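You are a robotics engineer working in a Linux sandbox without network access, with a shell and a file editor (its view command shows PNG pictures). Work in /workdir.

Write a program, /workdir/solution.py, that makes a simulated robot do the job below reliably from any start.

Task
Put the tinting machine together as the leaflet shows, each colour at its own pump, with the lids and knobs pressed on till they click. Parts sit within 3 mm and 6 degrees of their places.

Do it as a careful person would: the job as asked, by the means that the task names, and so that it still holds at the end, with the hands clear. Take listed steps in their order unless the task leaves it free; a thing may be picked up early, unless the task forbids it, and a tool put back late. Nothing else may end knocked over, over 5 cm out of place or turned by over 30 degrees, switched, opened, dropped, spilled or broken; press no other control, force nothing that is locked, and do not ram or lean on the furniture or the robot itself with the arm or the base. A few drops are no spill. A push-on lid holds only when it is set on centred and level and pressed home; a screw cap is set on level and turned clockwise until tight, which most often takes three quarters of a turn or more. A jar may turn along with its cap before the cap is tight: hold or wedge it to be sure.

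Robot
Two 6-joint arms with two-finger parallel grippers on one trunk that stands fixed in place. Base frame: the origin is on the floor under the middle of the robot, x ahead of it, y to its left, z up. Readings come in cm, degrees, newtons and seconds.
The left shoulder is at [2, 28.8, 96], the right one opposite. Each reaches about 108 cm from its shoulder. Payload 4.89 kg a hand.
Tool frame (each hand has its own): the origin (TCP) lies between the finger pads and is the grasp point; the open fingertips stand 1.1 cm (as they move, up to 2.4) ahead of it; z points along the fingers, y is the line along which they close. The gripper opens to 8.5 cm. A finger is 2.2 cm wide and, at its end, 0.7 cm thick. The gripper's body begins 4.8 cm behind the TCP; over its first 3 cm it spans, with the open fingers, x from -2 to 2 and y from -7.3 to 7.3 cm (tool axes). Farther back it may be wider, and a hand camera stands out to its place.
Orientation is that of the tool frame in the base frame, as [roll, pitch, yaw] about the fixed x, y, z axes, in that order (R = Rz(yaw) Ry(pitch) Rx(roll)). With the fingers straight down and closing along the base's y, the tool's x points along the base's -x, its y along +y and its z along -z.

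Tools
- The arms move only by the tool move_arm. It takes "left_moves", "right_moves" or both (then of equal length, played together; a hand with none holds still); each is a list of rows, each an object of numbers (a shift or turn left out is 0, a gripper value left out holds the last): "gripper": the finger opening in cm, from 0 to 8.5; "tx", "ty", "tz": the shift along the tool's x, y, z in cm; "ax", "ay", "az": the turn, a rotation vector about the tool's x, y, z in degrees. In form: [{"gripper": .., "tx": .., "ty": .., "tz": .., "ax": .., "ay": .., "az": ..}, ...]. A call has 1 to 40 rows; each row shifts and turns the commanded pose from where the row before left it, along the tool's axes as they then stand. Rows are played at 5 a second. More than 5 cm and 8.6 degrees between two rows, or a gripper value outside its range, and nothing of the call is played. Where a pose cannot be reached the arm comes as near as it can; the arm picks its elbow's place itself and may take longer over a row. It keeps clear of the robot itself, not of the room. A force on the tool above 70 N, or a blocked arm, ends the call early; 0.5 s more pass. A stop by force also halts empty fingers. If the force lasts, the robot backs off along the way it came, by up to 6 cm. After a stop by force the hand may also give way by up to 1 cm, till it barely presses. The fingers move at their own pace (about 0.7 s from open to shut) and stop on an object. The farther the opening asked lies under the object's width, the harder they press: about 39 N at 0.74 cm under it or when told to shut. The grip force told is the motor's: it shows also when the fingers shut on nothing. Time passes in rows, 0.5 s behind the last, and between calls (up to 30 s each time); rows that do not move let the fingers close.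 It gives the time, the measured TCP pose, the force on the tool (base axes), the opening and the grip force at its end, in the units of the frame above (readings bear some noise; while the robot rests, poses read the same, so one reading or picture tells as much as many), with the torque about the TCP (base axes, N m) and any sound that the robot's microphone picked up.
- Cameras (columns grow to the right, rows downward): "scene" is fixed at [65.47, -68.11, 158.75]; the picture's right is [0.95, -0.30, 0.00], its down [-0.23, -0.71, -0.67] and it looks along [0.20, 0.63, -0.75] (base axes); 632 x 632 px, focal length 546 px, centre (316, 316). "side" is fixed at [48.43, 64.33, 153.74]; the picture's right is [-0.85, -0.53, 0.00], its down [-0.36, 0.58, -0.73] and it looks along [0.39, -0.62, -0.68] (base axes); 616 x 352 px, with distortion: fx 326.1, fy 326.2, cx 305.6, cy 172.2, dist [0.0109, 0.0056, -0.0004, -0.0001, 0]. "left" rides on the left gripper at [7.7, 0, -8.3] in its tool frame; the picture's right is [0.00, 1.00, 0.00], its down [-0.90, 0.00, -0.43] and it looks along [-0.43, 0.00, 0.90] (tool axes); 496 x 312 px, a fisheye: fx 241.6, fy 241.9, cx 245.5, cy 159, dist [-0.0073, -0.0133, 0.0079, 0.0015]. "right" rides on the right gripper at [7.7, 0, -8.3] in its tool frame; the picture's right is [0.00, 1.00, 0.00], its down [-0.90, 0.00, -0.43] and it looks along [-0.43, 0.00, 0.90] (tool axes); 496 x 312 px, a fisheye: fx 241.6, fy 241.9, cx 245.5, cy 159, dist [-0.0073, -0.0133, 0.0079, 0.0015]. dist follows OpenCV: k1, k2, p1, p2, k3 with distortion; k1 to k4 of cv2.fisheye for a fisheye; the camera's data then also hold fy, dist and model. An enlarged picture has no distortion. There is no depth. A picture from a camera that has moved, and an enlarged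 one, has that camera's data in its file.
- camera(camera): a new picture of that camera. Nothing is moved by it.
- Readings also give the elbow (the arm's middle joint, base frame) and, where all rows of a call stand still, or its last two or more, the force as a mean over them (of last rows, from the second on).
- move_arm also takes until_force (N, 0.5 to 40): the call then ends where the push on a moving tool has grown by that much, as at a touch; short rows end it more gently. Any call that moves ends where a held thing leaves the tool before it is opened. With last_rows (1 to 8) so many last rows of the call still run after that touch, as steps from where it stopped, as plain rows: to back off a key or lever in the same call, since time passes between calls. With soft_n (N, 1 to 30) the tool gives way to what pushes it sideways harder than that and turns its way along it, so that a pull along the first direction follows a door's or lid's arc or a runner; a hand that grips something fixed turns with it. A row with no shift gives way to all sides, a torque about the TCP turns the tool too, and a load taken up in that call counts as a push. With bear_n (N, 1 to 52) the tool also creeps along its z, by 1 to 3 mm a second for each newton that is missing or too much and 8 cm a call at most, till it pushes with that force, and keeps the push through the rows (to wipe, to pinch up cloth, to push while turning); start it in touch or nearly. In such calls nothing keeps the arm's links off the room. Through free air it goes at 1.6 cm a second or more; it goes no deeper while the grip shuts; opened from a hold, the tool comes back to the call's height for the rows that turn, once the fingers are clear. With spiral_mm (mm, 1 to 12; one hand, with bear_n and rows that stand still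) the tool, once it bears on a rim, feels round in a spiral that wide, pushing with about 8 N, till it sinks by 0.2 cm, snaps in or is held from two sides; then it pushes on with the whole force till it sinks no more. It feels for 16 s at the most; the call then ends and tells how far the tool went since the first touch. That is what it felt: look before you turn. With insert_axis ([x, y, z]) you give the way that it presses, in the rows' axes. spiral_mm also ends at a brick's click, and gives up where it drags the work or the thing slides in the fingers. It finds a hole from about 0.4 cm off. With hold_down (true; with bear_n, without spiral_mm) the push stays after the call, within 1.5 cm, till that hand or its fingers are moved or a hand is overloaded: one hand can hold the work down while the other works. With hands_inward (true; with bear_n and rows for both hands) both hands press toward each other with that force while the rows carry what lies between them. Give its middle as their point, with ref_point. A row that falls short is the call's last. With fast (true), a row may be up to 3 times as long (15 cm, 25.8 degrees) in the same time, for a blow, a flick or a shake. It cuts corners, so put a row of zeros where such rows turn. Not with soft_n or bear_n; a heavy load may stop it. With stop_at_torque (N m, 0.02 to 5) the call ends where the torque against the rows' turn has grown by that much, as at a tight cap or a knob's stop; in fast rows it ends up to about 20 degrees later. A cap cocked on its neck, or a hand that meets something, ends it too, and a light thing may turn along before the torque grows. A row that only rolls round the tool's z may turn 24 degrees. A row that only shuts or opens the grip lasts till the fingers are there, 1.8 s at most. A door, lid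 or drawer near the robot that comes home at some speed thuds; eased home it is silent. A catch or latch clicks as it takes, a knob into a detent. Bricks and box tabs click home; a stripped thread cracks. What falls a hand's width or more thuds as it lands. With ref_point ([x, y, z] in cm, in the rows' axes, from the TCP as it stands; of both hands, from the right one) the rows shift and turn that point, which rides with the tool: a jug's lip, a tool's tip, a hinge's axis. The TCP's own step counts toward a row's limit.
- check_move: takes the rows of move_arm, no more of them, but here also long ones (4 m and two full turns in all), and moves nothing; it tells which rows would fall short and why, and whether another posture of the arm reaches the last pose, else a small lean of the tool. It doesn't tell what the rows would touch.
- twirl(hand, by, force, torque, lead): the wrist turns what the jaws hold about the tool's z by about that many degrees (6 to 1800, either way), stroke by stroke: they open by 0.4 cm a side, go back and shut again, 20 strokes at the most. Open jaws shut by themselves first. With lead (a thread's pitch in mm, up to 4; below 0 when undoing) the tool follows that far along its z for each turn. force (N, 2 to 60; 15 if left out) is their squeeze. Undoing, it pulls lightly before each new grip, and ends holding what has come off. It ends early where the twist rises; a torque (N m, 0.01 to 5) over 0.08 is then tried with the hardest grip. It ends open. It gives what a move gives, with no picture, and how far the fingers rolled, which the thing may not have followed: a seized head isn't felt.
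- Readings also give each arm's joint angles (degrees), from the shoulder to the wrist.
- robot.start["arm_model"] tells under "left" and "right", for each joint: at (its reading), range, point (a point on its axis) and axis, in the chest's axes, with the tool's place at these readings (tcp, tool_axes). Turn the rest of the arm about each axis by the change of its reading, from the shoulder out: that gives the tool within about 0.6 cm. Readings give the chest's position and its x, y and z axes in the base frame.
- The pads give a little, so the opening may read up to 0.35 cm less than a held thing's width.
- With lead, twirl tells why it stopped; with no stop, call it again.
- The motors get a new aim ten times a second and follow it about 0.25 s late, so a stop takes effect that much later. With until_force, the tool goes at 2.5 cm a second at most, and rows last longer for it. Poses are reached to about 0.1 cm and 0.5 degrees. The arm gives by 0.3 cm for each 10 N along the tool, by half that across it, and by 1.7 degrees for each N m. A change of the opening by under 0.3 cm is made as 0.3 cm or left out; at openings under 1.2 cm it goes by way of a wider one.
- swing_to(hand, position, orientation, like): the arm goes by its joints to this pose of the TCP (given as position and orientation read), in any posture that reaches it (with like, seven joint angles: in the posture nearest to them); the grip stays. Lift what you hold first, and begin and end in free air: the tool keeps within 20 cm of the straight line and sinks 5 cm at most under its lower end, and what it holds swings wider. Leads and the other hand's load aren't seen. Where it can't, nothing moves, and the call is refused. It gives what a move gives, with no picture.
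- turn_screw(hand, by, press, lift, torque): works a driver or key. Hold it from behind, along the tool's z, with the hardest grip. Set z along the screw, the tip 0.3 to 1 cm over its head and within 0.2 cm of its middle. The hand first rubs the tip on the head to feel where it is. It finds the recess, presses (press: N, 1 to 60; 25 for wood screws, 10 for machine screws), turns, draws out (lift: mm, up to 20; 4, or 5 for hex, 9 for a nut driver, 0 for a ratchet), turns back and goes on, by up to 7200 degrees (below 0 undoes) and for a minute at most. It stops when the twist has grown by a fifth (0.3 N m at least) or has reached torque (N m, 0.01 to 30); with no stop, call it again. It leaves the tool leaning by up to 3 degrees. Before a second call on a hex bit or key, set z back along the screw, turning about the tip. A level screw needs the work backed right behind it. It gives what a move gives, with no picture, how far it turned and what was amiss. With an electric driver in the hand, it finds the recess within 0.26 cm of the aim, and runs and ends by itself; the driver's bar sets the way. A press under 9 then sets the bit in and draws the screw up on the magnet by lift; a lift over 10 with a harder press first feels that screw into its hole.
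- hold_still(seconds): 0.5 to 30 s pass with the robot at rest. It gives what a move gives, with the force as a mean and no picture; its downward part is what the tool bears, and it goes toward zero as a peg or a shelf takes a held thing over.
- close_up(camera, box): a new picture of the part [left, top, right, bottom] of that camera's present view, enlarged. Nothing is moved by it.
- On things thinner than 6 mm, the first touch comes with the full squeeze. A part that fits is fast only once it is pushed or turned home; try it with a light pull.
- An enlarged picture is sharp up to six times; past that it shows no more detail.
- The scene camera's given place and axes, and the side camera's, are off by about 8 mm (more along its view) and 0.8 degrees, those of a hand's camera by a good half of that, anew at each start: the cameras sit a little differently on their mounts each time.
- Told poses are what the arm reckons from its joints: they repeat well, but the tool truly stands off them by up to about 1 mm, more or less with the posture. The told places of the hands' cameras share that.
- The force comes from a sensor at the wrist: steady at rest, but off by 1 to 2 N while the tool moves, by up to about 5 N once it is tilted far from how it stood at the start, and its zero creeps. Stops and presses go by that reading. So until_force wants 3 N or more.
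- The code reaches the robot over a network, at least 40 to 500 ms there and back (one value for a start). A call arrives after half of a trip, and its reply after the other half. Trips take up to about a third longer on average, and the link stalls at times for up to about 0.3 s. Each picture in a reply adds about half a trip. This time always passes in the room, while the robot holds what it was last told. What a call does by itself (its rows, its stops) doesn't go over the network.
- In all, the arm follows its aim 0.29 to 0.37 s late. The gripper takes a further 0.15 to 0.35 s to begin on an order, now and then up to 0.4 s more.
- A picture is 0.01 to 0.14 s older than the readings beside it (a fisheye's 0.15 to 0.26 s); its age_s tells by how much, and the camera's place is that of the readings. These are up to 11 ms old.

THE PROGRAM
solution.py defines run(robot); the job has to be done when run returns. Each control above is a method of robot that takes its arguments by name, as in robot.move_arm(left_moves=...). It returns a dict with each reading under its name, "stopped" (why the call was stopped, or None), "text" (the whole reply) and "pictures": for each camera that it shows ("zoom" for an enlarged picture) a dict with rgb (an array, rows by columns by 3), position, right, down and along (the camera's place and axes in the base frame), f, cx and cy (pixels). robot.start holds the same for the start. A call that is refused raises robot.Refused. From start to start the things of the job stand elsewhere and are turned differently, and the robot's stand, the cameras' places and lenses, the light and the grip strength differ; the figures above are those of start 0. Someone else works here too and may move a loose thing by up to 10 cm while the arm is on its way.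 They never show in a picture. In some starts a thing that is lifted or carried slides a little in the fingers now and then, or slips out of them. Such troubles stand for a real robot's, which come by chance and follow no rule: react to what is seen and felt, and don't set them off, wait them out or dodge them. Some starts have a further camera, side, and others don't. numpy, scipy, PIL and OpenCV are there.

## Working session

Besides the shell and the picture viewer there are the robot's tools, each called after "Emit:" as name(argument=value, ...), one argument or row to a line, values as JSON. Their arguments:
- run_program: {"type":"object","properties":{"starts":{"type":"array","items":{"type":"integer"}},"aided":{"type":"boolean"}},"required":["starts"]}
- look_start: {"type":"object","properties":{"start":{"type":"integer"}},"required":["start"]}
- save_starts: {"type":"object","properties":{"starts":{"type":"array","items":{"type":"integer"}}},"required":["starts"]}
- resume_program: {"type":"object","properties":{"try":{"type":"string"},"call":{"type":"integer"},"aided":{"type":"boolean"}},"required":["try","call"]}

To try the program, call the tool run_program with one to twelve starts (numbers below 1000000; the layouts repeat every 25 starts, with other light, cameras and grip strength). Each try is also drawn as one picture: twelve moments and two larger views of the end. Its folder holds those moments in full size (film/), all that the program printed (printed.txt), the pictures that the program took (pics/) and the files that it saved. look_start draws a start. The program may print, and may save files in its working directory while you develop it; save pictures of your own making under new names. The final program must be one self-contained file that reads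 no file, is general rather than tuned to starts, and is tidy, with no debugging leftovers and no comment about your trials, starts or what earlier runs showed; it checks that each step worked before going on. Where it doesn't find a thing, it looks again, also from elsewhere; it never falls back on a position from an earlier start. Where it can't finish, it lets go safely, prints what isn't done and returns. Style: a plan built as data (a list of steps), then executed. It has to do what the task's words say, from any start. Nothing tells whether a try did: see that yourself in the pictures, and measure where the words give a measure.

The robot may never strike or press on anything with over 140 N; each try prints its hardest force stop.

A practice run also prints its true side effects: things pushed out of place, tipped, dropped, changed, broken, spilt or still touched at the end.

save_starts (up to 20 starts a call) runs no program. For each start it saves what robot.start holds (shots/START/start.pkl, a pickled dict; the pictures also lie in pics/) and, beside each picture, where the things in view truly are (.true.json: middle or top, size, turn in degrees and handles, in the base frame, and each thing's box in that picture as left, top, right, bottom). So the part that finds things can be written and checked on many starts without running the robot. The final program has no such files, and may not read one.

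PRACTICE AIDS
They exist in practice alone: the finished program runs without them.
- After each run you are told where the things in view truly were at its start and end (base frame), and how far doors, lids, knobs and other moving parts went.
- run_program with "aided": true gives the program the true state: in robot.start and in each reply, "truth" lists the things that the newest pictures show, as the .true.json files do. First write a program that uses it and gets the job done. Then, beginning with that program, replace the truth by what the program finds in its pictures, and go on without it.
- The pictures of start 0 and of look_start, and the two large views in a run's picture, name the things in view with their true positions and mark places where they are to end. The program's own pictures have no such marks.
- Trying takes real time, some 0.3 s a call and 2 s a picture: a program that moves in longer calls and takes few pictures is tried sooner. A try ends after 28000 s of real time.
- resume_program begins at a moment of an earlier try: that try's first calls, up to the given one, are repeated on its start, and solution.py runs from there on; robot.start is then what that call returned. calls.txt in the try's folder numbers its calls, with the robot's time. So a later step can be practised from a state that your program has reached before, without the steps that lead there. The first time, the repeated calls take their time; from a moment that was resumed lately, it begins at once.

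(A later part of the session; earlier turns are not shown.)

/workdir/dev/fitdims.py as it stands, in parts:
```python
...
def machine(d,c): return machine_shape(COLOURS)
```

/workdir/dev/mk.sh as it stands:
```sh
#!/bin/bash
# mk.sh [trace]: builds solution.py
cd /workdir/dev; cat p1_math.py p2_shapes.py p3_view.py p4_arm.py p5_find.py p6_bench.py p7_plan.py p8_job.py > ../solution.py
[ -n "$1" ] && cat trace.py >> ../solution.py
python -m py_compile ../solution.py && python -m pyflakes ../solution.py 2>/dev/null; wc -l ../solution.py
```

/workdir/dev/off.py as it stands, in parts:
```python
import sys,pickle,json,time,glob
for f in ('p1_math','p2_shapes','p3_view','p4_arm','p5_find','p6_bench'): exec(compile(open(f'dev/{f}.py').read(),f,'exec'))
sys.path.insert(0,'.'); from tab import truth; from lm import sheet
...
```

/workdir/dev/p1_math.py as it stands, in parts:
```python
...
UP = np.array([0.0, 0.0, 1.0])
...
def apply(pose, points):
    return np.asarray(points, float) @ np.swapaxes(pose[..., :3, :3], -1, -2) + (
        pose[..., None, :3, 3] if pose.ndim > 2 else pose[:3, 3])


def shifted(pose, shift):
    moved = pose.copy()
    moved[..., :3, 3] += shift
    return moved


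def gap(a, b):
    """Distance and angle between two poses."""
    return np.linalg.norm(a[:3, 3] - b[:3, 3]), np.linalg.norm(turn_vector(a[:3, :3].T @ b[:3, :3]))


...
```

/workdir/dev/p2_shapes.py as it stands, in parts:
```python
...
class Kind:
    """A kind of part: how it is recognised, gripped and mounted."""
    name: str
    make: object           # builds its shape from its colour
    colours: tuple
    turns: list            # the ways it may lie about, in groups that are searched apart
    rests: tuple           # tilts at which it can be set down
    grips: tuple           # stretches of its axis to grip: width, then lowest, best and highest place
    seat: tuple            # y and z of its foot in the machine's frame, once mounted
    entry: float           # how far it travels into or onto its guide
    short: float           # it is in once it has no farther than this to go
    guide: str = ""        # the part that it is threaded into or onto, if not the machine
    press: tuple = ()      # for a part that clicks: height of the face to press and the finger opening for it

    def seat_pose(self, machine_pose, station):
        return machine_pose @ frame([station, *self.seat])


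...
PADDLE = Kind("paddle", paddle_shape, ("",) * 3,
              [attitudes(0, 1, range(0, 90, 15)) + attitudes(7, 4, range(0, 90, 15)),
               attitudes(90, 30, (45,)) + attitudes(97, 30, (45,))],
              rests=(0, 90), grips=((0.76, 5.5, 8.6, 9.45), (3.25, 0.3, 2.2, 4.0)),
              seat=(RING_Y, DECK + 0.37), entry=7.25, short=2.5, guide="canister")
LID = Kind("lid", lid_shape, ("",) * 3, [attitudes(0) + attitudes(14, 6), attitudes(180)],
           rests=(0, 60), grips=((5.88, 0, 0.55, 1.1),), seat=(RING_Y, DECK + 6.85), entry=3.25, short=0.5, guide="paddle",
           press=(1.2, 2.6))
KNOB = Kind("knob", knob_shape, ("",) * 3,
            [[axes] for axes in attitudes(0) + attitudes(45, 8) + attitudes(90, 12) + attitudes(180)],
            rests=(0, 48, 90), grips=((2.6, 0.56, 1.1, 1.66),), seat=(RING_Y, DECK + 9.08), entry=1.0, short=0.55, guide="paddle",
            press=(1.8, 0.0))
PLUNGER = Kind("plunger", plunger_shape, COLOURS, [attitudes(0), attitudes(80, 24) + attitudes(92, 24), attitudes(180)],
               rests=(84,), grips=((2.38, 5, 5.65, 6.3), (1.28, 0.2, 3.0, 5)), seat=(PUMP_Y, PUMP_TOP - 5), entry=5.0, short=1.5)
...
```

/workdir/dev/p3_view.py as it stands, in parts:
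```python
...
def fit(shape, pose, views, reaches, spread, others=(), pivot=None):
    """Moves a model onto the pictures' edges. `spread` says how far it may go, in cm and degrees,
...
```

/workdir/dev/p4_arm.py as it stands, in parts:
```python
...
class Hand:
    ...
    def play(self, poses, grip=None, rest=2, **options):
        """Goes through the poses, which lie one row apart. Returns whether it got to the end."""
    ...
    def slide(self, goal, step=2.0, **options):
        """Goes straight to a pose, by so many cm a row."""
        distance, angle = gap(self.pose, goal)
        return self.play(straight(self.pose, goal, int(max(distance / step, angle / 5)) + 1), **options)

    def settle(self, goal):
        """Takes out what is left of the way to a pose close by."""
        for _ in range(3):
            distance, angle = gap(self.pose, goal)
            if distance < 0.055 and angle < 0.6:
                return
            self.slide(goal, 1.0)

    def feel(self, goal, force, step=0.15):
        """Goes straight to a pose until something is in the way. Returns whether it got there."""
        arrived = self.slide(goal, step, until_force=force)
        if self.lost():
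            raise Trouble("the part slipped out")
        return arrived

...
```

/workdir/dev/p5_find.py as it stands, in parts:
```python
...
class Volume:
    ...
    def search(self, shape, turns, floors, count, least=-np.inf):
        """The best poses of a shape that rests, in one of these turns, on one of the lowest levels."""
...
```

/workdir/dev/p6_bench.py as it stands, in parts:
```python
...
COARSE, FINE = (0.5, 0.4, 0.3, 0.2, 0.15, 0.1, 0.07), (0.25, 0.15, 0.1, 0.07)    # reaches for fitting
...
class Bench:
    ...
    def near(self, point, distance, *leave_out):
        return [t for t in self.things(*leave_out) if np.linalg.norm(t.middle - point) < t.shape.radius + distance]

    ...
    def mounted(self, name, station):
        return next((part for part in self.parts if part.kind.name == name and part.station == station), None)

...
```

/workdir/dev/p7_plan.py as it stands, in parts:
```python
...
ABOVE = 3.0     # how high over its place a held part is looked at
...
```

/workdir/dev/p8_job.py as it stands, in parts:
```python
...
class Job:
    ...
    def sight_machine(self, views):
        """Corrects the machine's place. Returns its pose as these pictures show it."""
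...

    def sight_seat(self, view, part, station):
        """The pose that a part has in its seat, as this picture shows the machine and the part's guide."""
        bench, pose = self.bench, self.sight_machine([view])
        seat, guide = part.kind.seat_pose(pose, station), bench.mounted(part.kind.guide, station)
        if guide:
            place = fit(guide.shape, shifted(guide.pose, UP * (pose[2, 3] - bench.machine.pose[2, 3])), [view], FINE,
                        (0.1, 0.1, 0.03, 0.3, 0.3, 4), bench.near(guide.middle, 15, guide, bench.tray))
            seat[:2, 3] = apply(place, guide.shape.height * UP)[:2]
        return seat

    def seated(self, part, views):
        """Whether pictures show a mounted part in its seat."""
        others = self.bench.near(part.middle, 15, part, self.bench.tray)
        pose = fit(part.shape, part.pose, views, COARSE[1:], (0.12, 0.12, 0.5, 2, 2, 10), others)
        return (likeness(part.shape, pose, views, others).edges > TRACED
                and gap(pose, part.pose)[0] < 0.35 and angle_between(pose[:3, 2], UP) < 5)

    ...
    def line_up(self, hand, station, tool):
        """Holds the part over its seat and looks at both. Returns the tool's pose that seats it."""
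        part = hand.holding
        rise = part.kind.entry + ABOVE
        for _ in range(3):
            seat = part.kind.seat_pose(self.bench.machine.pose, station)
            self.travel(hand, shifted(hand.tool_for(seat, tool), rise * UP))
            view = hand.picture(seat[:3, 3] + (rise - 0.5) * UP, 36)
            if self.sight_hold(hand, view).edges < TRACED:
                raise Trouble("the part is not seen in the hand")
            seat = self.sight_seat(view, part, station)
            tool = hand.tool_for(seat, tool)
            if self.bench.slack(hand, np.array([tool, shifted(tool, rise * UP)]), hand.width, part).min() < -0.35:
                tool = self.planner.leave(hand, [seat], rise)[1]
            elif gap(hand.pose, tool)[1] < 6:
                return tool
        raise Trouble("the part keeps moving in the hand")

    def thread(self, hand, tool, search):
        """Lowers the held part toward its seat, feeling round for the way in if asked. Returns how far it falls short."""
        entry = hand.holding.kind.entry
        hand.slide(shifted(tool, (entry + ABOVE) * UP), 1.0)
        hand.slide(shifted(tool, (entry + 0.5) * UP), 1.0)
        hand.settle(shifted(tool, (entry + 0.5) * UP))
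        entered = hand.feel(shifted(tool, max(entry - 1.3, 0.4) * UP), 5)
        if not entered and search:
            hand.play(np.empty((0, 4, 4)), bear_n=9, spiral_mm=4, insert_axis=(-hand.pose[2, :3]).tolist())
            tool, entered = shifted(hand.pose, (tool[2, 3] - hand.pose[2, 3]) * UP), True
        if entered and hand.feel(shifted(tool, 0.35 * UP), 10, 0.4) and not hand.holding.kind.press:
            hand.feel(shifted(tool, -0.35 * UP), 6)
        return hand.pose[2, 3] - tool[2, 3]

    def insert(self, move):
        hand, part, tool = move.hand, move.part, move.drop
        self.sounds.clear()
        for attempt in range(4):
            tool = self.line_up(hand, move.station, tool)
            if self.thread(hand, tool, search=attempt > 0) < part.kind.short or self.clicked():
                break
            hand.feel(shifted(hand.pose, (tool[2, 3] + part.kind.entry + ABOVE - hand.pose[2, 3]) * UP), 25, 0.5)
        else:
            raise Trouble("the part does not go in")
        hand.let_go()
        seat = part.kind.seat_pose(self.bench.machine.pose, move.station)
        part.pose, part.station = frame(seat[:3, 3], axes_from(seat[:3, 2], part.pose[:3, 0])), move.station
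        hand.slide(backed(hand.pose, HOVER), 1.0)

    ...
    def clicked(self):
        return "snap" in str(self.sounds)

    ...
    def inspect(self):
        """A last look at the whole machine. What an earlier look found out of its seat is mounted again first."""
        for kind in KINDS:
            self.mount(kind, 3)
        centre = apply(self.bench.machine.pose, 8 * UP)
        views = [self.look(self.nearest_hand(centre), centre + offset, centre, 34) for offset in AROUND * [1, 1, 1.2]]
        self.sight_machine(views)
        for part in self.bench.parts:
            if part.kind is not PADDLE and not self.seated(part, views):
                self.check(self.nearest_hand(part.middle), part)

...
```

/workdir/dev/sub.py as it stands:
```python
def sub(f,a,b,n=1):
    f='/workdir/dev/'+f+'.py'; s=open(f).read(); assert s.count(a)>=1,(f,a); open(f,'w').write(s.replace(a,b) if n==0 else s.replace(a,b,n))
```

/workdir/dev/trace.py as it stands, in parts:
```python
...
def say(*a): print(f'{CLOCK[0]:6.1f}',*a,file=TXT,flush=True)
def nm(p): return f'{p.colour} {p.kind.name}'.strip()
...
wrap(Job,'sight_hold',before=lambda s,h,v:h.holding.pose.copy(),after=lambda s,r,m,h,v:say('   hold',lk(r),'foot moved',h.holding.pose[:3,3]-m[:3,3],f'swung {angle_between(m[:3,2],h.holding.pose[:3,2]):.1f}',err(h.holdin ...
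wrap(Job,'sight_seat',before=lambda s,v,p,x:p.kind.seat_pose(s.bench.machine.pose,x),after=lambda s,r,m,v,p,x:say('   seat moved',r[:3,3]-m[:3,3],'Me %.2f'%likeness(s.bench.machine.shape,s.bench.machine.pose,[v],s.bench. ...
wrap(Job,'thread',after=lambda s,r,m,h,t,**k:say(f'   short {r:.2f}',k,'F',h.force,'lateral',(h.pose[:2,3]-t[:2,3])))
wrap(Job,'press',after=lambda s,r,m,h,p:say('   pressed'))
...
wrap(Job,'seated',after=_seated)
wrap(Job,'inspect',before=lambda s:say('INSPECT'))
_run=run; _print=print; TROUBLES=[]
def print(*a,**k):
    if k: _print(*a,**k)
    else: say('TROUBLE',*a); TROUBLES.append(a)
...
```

View /tmp/show.png

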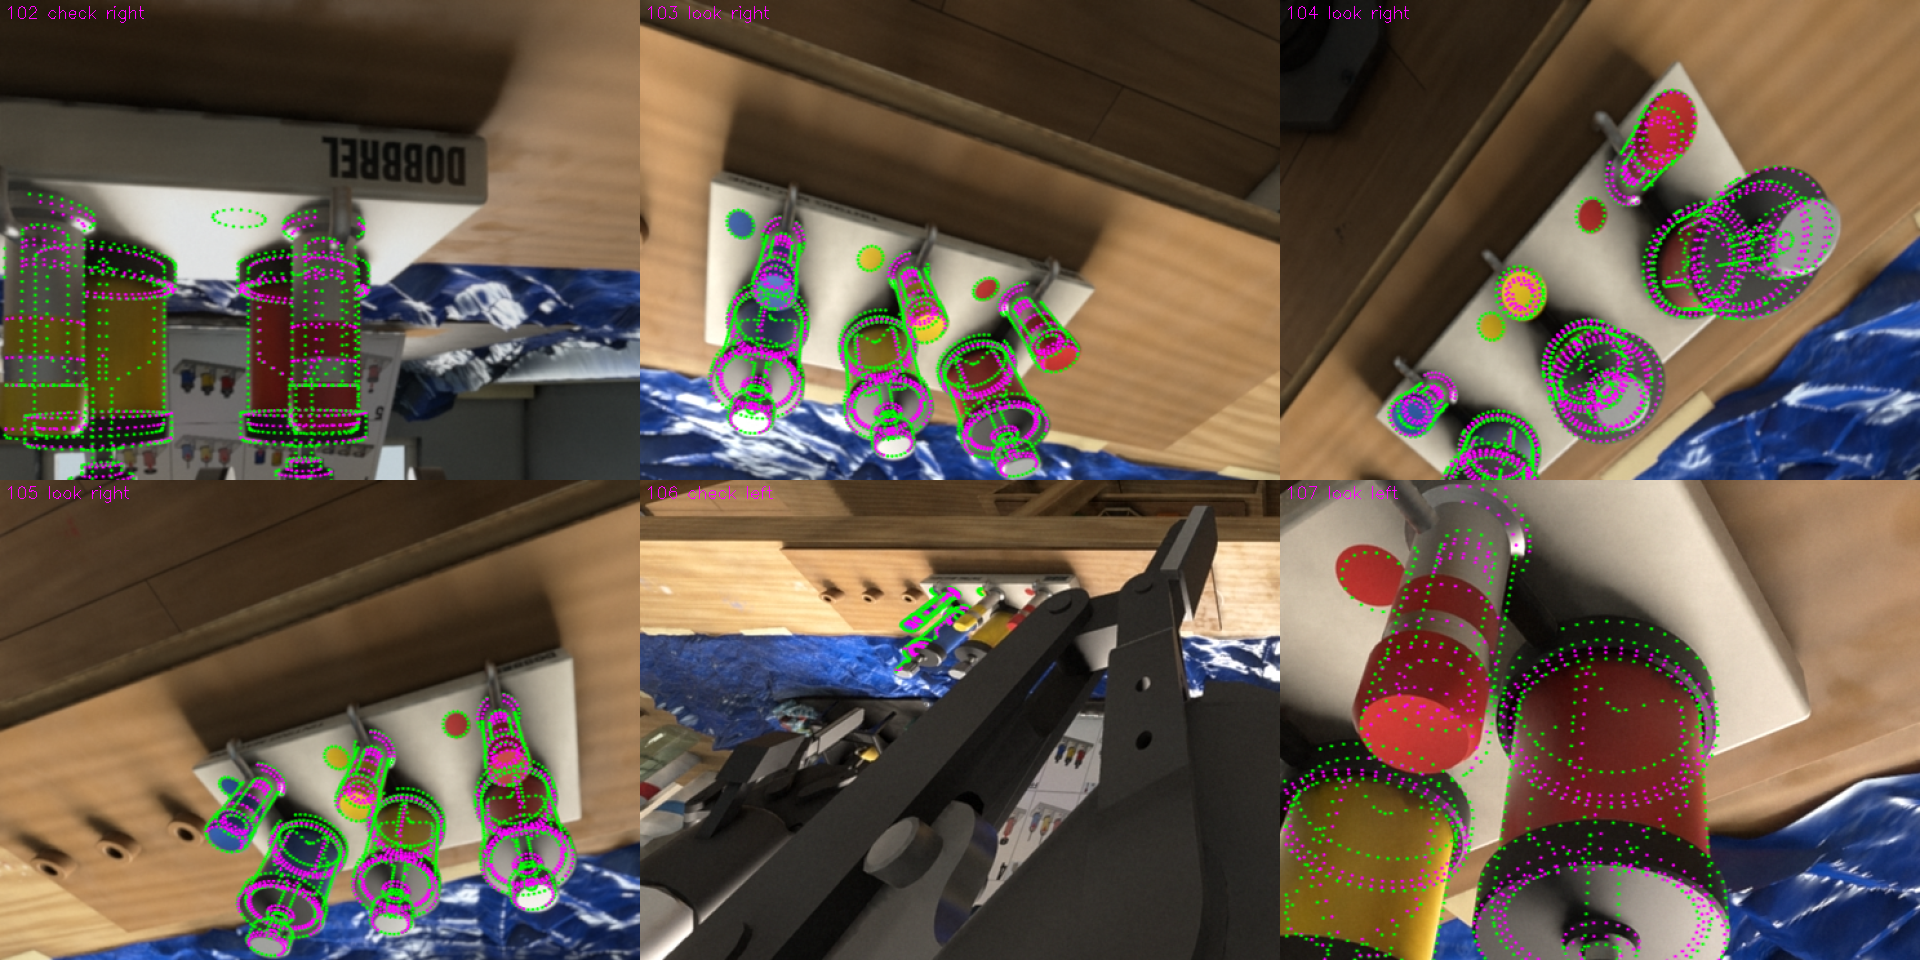

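```bash
cd /workdir; grep -n INSPECT runs/017_start117/trace.txt; tail -32 runs/017_start117/trace.txt | cut -c1-150 | head -24; grep -B8 -A8 "short 4" runs/017_*/trace.txt | grep "pick\|short\|hold\|seat moved" | cut -c10-190
```

```text
 725.9    seat moved [-0.01 -0.04  0.01] Me 0.58
 738.3    short -0.02 {'search': False} F [ 1.6 -0.1  5.9] lateral [0.01 0.05]
 742.4    mounted yellow plunger True e0.73 p1.00 ev27 off [-0.03 -0.03  0.09] tilt 0.1 err [-0.01 -0.05 -0.03] tilt 0.1/0 pic 80
 742.4 pick red plunger [81.6 -0.7 84.1] t0 right cost 3.2 w2.38 th10 lean10 station -9.0
 747.4    hover e0.74 p1.00 ev51 moved [-0.02  0.01  0.  ] err [ 0.   -0.03 -0.06] tilt 0.0/0 pic 81
 756.1    width 2.42 F [0.3 0.6 1.3]
 763.0    hold e0.61 p1.00 ev39 foot moved [ 0.2   0.18 -0.1 ] swung 0.8 err [ 0.11  0.07 -0.2 ] tilt 0.8/0 pic 82
 763.0    seat moved [ 0.04  0.02 -0.05] Me 0.58
 769.0        move_arm {'until_force': 5} STOP stopped in row 9 (right hand): the force on the tool changed by as muc heard None F [0.9, 2.4, 1.8] at 
 769.0    short 4.70 {'search': False} F [0.9 2.4 1.8] lateral [0.02 0.07]
 772.9    hold e0.66 p1.00 ev43 foot moved [ 0.02  0.02 -0.03] swung 0.1 err [ 0.07  0.14 -0.2 ] tilt 0.5/1 pic 83
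 772.9    seat moved [-0.04 -0.02 -0.03] Me 0.60
 779.2        move_arm {'until_force': 5} STOP stopped in row 10 (right hand): the force on the tool changed by as mu heard None F [1.0, 2.1, 1.5] at 
 784.6        move_arm {'bear_n': 9, 'spiral_mm': 4, 'insert_axis': [0.16504760586067765, -0.0034427792308206265, 0.9862795927478305]} STOP stopped in
 788.3    short -0.13 {'search': True} F [0.4 0.3 3.5] lateral [0.09 0.13]
 792.1    mounted red plunger True e0.76 p1.00 ev29 off [ 0.   -0.04 -0.04] tilt 0.2 err [-0.02 -0.05 -0.04] tilt 0.1/0 pic 84
 807.7    mounted red canister True e0.33 p1.00 ev13 off [0.05 0.03 0.01] tilt 0.9 err [-0.12 -0.02 -0.04] tilt 0.1/0 pic 87
 807.7    mounted yellow canister False e0.22 p1.00 ev3 off [ 0.05 -0.01  0.25] tilt 0.6 err [-0.02  0.08 -0.03] tilt 0.1/0 pic 87
 807.7    mounted yellow canister False e0.17 p1.00 ev-0 off [-0.04 -0.03  0.  ] tilt 0.9 err [-0.02  0.08 -0.03] tilt 0.1/0 pic 88
 810.2    mounted yellow canister False e0.30 p1.00 ev5 off [ 0.01 -0.01  0.  ] tilt 0.9 err [-0.02  0.08 -0.03] tilt 0.1/0 pic 89
 813.1    mounted yellow canister False e0.26 p1.00 ev3 off [ 0.02 -0.04  0.  ] tilt 0.8 err [-0.02  0.08 -0.03] tilt 0.1/0 pic 90
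 813.1 TROUBLE inspect the machine: a canister is not in its seat
 815.5   locate yellow canister [74.78 11.98 87.27]
 828.1   SEARCH EVERYWHERE ['yellow canister']
start115/trace.txt- 867.2 pick blue plunger [ 75.8 -16.8  81.9] t84 right cost 7.0 w2.38 th30 lean54 station 9.0
start115/trace.txt- 892.2    hold e0.56 p1.00 ev34 foot moved [-0.01 -0.05  0.05] swung 0.5 err [-0.11  0.03 -0.  ] tilt 0.2/0 pic 94
start115/trace.txt- 892.2    seat moved [ 0.08  0.05 -0.02] Me 0.61
start115/trace.txt: 897.6    short 4.82 {'search': False} F [ 0.1 -0.4  1.5] lateral [-0.04 -0.01]
start115/trace.txt- 901.5    hold e0.56 p1.00 ev34 foot moved [ 0.04 -0.01 -0.02] swung 0.2 err [-0.04 -0.01  0.03] tilt 0.2/0 pic 95
start115/trace.txt- 901.5    seat moved [-0.02 -0.04 -0.02] Me 0.62
start115/trace.txt- 918.6    short 0.01 {'search': True} F [2.2 1.2 6.6] lateral [-0.17 -0.12]
start117/trace.txt- 738.3    short -0.02 {'search': False} F [ 1.6 -0.1  5.9] lateral [0.01 0.05]
start117/trace.txt- 742.4 pick red plunger [81.6 -0.7 84.1] t0 right cost 3.2 w2.38 th10 lean10 station -9.0
start117/trace.txt- 763.0    hold e0.61 p1.00 ev39 foot moved [ 0.2   0.18 -0.1 ] swung 0.8 err [ 0.11  0.07 -0.2 ] tilt 0.8/0 pic 82
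start117/trace.txt- 763.0    seat moved [ 0.04  0.02 -0.05] Me 0.58
start117/trace.txt: 769.0    short 4.70 {'search': False} F [0.9 2.4 1.8] lateral [0.02 0.07]
start117/trace.txt- 772.9    hold e0.66 p1.00 ev43 foot moved [ 0.02  0.02 -0.03] swung 0.1 err [ 0.07  0.14 -0.2 ] tilt 0.5/1 pic 83
start117/trace.txt- 772.9    seat moved [-0.04 -0.02 -0.03] Me 0.60
start117/trace.txt- 788.3    short -0.13 {'search': True} F [0.4 0.3 3.5] lateral [0.09 0.13]
start118/trace.txt- 788.7    short -0.04 {'search': False} F [-0.6  0.2  0.5] lateral [0.01 0.06]
start118/trace.txt- 792.7 pick yellow plunger [ 83.4 -26.4  84.3] t0 right cost 2.3 w2.38 th10 lean10 station 0.0
start118/trace.txt- 814.6    hold e0.50 p0.92 ev31 foot moved [-0.04 -0.   -0.01] swung 0.3 err [ 0.03 -0.04  0.07] tilt 0.2/0 pic 82
start118/trace.txt- 814.6    seat moved [-0.06  0.04 -0.03] Me 0.58
start118/trace.txt: 820.9    short 4.76 {'search': False} F [-0.4 -0.2  1. ] lateral [-0.02 -0.01]
start118/trace.txt- 825.0    hold e0.53 p0.93 ev34 foot moved [-0.   -0.01 -0.01] swung 0.2 err [-0.02 -0.06 -0.01] tilt 0.3/0 pic 83
start118/trace.txt- 825.0    seat moved [-0.02  0.   -0.03] Me 0.58
start118/trace.txt- 842.8    short 0.00 {'search': True} F [ 0.1 -0.3  1.1] lateral [-0.13 -0.05]
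start118/trace.txt- 847.1 pick blue plunger [96.5 -9.  84.2] t0 right cost 8.4 w2.38 th20 lean20 station 9.0
start118/trace.txt- 868.2    hold e0.62 p0.94 ev41 foot moved [-0.09 -0.07  0.04] swung 0.6 err [-0.15 -0.03  0.03] tilt 0.8/1 pic 86
start118/trace.txt- 868.2    seat moved [-0.09  0.01 -0.06] Me 0.57
start118/trace.txt: 874.4    short 4.85 {'search': False} F [ 0.3 -0.5 -0.1] lateral [-0.05 -0.03]
start118/trace.txt- 878.6    hold e0.63 p0.93 ev41 foot moved [-0.08 -0.03  0.02] swung 0.6 err [-0.14 -0.04  0.1 ] tilt 1.1/1 pic 87
start118/trace.txt- 878.6    seat moved [ 0.03 -0.01 -0.03] Me 0.59
start118/trace.txt- 896.3    short 0.07 {'search': True} F [ 0.3 -0.1  0.3] lateral [-0.22  0.  ]
start122/trace.txt- 795.2 pick blue plunger [ 75.4 -30.4  84.3] t0 right cost 2.1 w2.38 th0 lean0 station 9.0
start122/trace.txt- 816.4    hold e0.62 p1.00 ev37 foot moved [-0.05 -0.03  0.04] swung 0.4 err [ 0.02 -0.11  0.14] tilt 0.4/0 pic 92
start122/trace.txt- 816.4    seat moved [-0.02 -0.04  0.06] Me 0.57
start122/trace.txt: 822.3    short 4.79 {'search': False} F [ 0.5  0.2 -0.6] lateral [ 0.01 -0.02]
start122/trace.txt- 826.0    hold e0.58 p1.00 ev34 foot moved [-0.04 -0.02  0.  ] swung 0.5 err [-0.05 -0.04  0.12] tilt 0.6/1 pic 93
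start122/trace.txt- 826.0    seat moved [0.01 0.01 0.05] Me 0.56
start122/trace.txt- 838.0    short 0.04 {'search': True} F [ 0.3 -0.3  0.2] lateral [-0.02 -0.01]
start122/trace.txt- 841.6 pick yellow plunger [ 71.8 -13.6  84.3] t0 right cost 2.2 w2.38 th0 lean0 station 0.0
start122/trace.txt- 860.4    hold e0.55 p0.85 ev32 foot moved [-0.04 -0.02  0.06] swung 0.2 err [ 0.01 -0.04  0.16] tilt 0.7/1 pic 96
start122/trace.txt- 860.4    seat moved [0.01 0.   0.  ] Me 0.54
start122/trace.txt: 865.9    short 4.84 {'search': False} F [ 0.1 -0.5  0. ] lateral [-0.02  0.01]
start122/trace.txt- 869.6    hold e0.58 p0.85 ev33 foot moved [-0.01  0.01  0.01] swung 0.2 err [-0.05 -0.07  0.19] tilt 0.4/0 pic 97
start122/trace.txt- 869.6    seat moved [0.02 0.   0.03] Me 0.53
start122/trace.txt- 883.1    short 0.04 {'search': True} F [ 0.7 -0.1  0.3] lateral [-0.08 -0.05]
start122/trace.txt- 886.7 pick red plunger [ 72.9 -45.2  81.5] t95 right cost 8.9 w2.38 th60 lean35 station -9.0
start122/trace.txt- 910.0    hold e0.44 p1.00 ev26 foot moved [-0.17 -0.03 -0.03] swung 3.2 err [-0.13 -0.02  0.03] tilt 3.4/1 pic 100
start122/trace.txt- 910.0    seat moved [-0.1  -0.02 -0.1 ] Me 0.45
start122/trace.txt: 919.4    short 4.92 {'search': False} F [ 0.2 -1.1 -1.3] lateral [0.   0.03]
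start122/trace.txt- 923.2    hold e0.40 p1.00 ev23 foot moved [-0.01 -0.02 -0.01] swung 0.7 err [-0.07 -0.1  -0.02] tilt 0.9/4 pic 101
start122/trace.txt- 923.2    seat moved [-0.02 -0.03 -0.13] Me 0.43
start122/trace.txt- 943.5    short -0.00 {'search': True} F [ 0.7 -1.  -1.8] lateral [0.12 0.02]
```

```bash
cd /workdir; cat > /tmp/e.py <<'E'
exec(open('dev/sub.py').read())
sub('p2_shapes','''    guide: str = ""        # the part that it is threaded into or onto, if not the machine''','''    guides: tuple = ()     # the parts that it is threaded into or onto, in that order, if not the machine''')
sub('p2_shapes','short=2.5, guide="canister")','short=2.5, guides=("canister",))')
sub('p2_shapes','short=0.5, guide="paddle",','short=0.55, guides=("paddle", "canister"),')
sub('p2_shapes','short=0.55, guide="paddle",','short=0.55, guides=("paddle",),')
s=open('dev/p8_job.py').read(); a=s.index('    def sight_seat(self'); b=s.index('    def seated(self')
s=s[:a]+'''    def sight_seat(self, view, part, station):
        """The pose that a part has in its seat, as this picture shows the machine and the part's guides,
        and how far to the side of that it has to enter."""
        bench, pose = self.bench, self.sight_machine([view])
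        seat = part.kind.seat_pose(pose, station)
        centres = []
        for guide in (bench.mounted(name, station) for name in part.kind.guides):
            place = fit(guide.shape, shifted(guide.pose, UP * (pose[2, 3] - bench.machine.pose[2, 3])), [view], FINE,
                        (0.1, 0.1, 0.03, 0.3, 0.3, 4), bench.near(guide.middle, 15, guide, bench.tray))
            seat[:2, 3] = apply(place, guide.shape.height * UP)[:2]
            centres.append(seat[:3, 3].copy())
        return seat, centres[0] - centres[-1] if centres else np.zeros(3)

'''+s[b:]
a=s.index('    def thread(self'); b=s.index('    def insert(self')
s=s[:a]+'''    def thread(self, hand, tool, aside, search):
        """Lowers the held part toward its seat, feeling round for the way in if asked. A part that clicks is left
        just above its catch. Returns whether it is in."""
        kind = hand.holding.kind
        hand.slide(shifted(tool, aside + (kind.entry + ABOVE) * UP), 1.0)
        hand.slide(shifted(tool, aside + (kind.entry + 0.5) * UP), 1.0)
        hand.settle(shifted(tool, aside + (kind.entry + 0.5) * UP))
        entered = hand.feel(shifted(tool, aside + max(kind.entry - 1.3, 0.4) * UP), 5)
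        if not entered and search:
            hand.play(np.empty((0, 4, 4)), bear_n=9, spiral_mm=4, insert_axis=(-hand.pose[2, :3]).tolist())
            tool, entered = shifted(hand.pose, (tool[2, 3] - hand.pose[2, 3]) * UP - aside), True
        if entered and hand.feel(shifted(tool, 0.35 * UP), 10, 0.4):
            if not kind.press:
                hand.feel(shifted(tool, -0.35 * UP), 6)
            elif hand.pose[2, 3] - tool[2, 3] > 0.47:
                hand.feel(shifted(tool, 0.15 * UP), 6)
        return hand.pose[2, 3] - tool[2, 3] < kind.short or self.clicked()

'''+s[b:]
open('dev/p8_job.py','w').write(s)
sub('p8_job','''Returns the tool's pose that seats it."""''','''Returns the tool's pose that seats it,
        and how far to the side of that it enters."""''')
sub('p8_job','seat = self.sight_seat(view','seat, aside = self.sight_seat(view')
sub('p8_job','''                return tool
''','''                return tool, aside
''')
sub('p8_job','''            tool = self.line_up(hand, move.station, tool)
            if self.thread(hand, tool, search=attempt > 0) < part.kind.short or self.clicked():''','''            tool, aside = self.line_up(hand, move.station, tool)
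            if self.thread(hand, tool, aside, search=attempt > 0):''')
sub('p8_job','gap(pose, part.pose)[0] < 0.35','gap(pose, part.pose)[0] < 0.5')
sub('p8_job','if part.kind is not PADDLE and not self.seated','if part.kind in (LID, KNOB, PLUNGER) and not self.seated')
sub('p8_job','''"""A last look at the whole machine. What an earlier look found out of its seat is mounted again first."""''','''"""A last look at the parts on top, which also vouch for those under them. What an earlier look found out of
        its seat is mounted again first."""''')
sub('trace','''say('   seat moved',r[:3,3]-m[:3,3],''','''say('   seat moved',r[0][:3,3]-m[:3,3],'aside',r[1][:2],''')
sub('trace','''after=lambda s,r,m,h,t,**k:say(f'   short {r:.2f}',k,''','''after=lambda s,r,m,h,t,a,**k:say(f'   short {h.pose[2,3]-t[2,3]:.2f}',r,k,''')
sub('trace',"say('INSPECT'))","say('INSPECT'))\nwrap(Job,'free_hands',before=lambda s:say('  free hands',[(h.side,h.holding and nm(h.holding),h.width) for h in s.hands]))")
E
python /tmp/e.py; grep -n INSPECT dev/trace.py runs/017_start117/trace.txt; tail -5 dev/trace.py | cut -c1-100; grep -h "left the tool\|leaves\|slid" runs/01[4-7]*/trace.txt | cut -c1-220 | head -5
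```

```text
dev/trace.py:62:wrap(Job,'inspect',before=lambda s:say('INSPECT'))
def run(robot):
    try: _run(Spy(robot))
    except Exception: say(traceback.format_exc()); _print('CRASH',traceback.format_exc()[-300:])
    finally:
        pickle.dump(LOG,open('log.pkl','wb')); _print('done',sum(p.done for p in JOB[0].bench.parts)
 455.4        move_arm {} STOP stopped in row 5 (left hand): the held thing left the tool; the comman heard None F [-0.6, -0.7, -0.5] at [80.49, 10.87, 95.77]
 436.2        move_arm {} STOP stopped in row 4 (left hand): the held thing left the tool; the comman heard None F [0.0, 0.0, -0.7] at [77.72, 0.01, 95.58]
 508.9        move_arm {} STOP stopped in row 4 (left hand): the held thing left the tool; the comman heard None F [-0.9, 1.3, 0.1] at [70.32, 1.07, 95.19]
 634.8        move_arm {} STOP stopped in row 4 (right hand): the held thing left the tool; the comma heard None F [-0.9, -0.1, -0.8] at [70.51, -16.65, 95.24]
 516.2        move_arm {} STOP stopped in row 4 (left hand): the held thing left the tool; the comman heard None F [-0.1, 0.3, -0.3] at [75.65, 0.81, 95.57]
```

```bash
cd /workdir; python - <<'E'
import glob,re,numpy as np
n=0
for f in sorted(glob.glob('runs/01[4-7]*/trace.txt')):
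    pick=''
    for l in open(f):
        if ' pick ' in l: pick=l[7:70].strip(); first=True
        m=re.search(r'hold e.*foot moved \[(.*?)\] swung ([\d.]+)',l)
        if m:
            n+=1; d=np.linalg.norm([float(x) for x in m[1].split()]); s=float(m[2])
            if d>.33 or s>4.5: print(f[5:17],pick,'|',l[8:130].strip())
print(n)
E
grep -h TROUBLE runs/01[4-7]*/trace.txt | sed 's/.*: //' | sort | uniq -c
```

```text
015_start119 pick knob [ 75.6 -35.8  82.3] t90 right cost 5.9 w2.6 th50 lean | hold e0.53 p1.00 ev21 foot moved [-0.2   0.01 -0.09] swung 12.4 err [-0.19  0.11  0.08] tilt 12.2/0 pic 80
017_start118 pick knob [ 81.2 -50.3  81.3] t90 right cost 6.8 w2.6 th50 lean | hold e0.68 p1.00 ev26 foot moved [-0.04  0.01 -0.08] swung 5.4 err [ 0.01 -0.05 -0.14] tilt 5.9/1 pic 76
416
      1 a canister is not in its seat
      3 a canister was not found
     12 a plunger was not found
      1 inspect the machine; take the hands away
      6 it sits badly in the hand
      1 mount lid 1 of 3; mount lid 2 of 3; mount lid 3 of 3; mount knob 1 of 3; mount knob 2 of 3; mount knob 3 of 3; mount plunger 1 of 3; mount plunger 2 of 3; mount plunger 3 of 3; take the hands away
      1 mount paddle 3 of 3; mount lid 1 of 3; mount lid 2 of 3; mount lid 3 of 3; mount knob 1 of 3; mount knob 2 of 3; mount knob 3 of 3; mount plunger 1 of 3; mount plunger 2 of 3; mount plunger 3 of 3; take the hands away
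      2 mount plunger 1 of 3; mount plunger 2 of 3; mount plunger 3 of 3; take the hands away
      1 mount plunger 3 of 3; take the hands away
      6 no clear way for the hand
      6 something is in the fingers' way
      1 the part does not go in
      4 the part is not where it was
```

```bash
cd /workdir; dev/mk.sh t
```

```text
1843 ../solution.py
```

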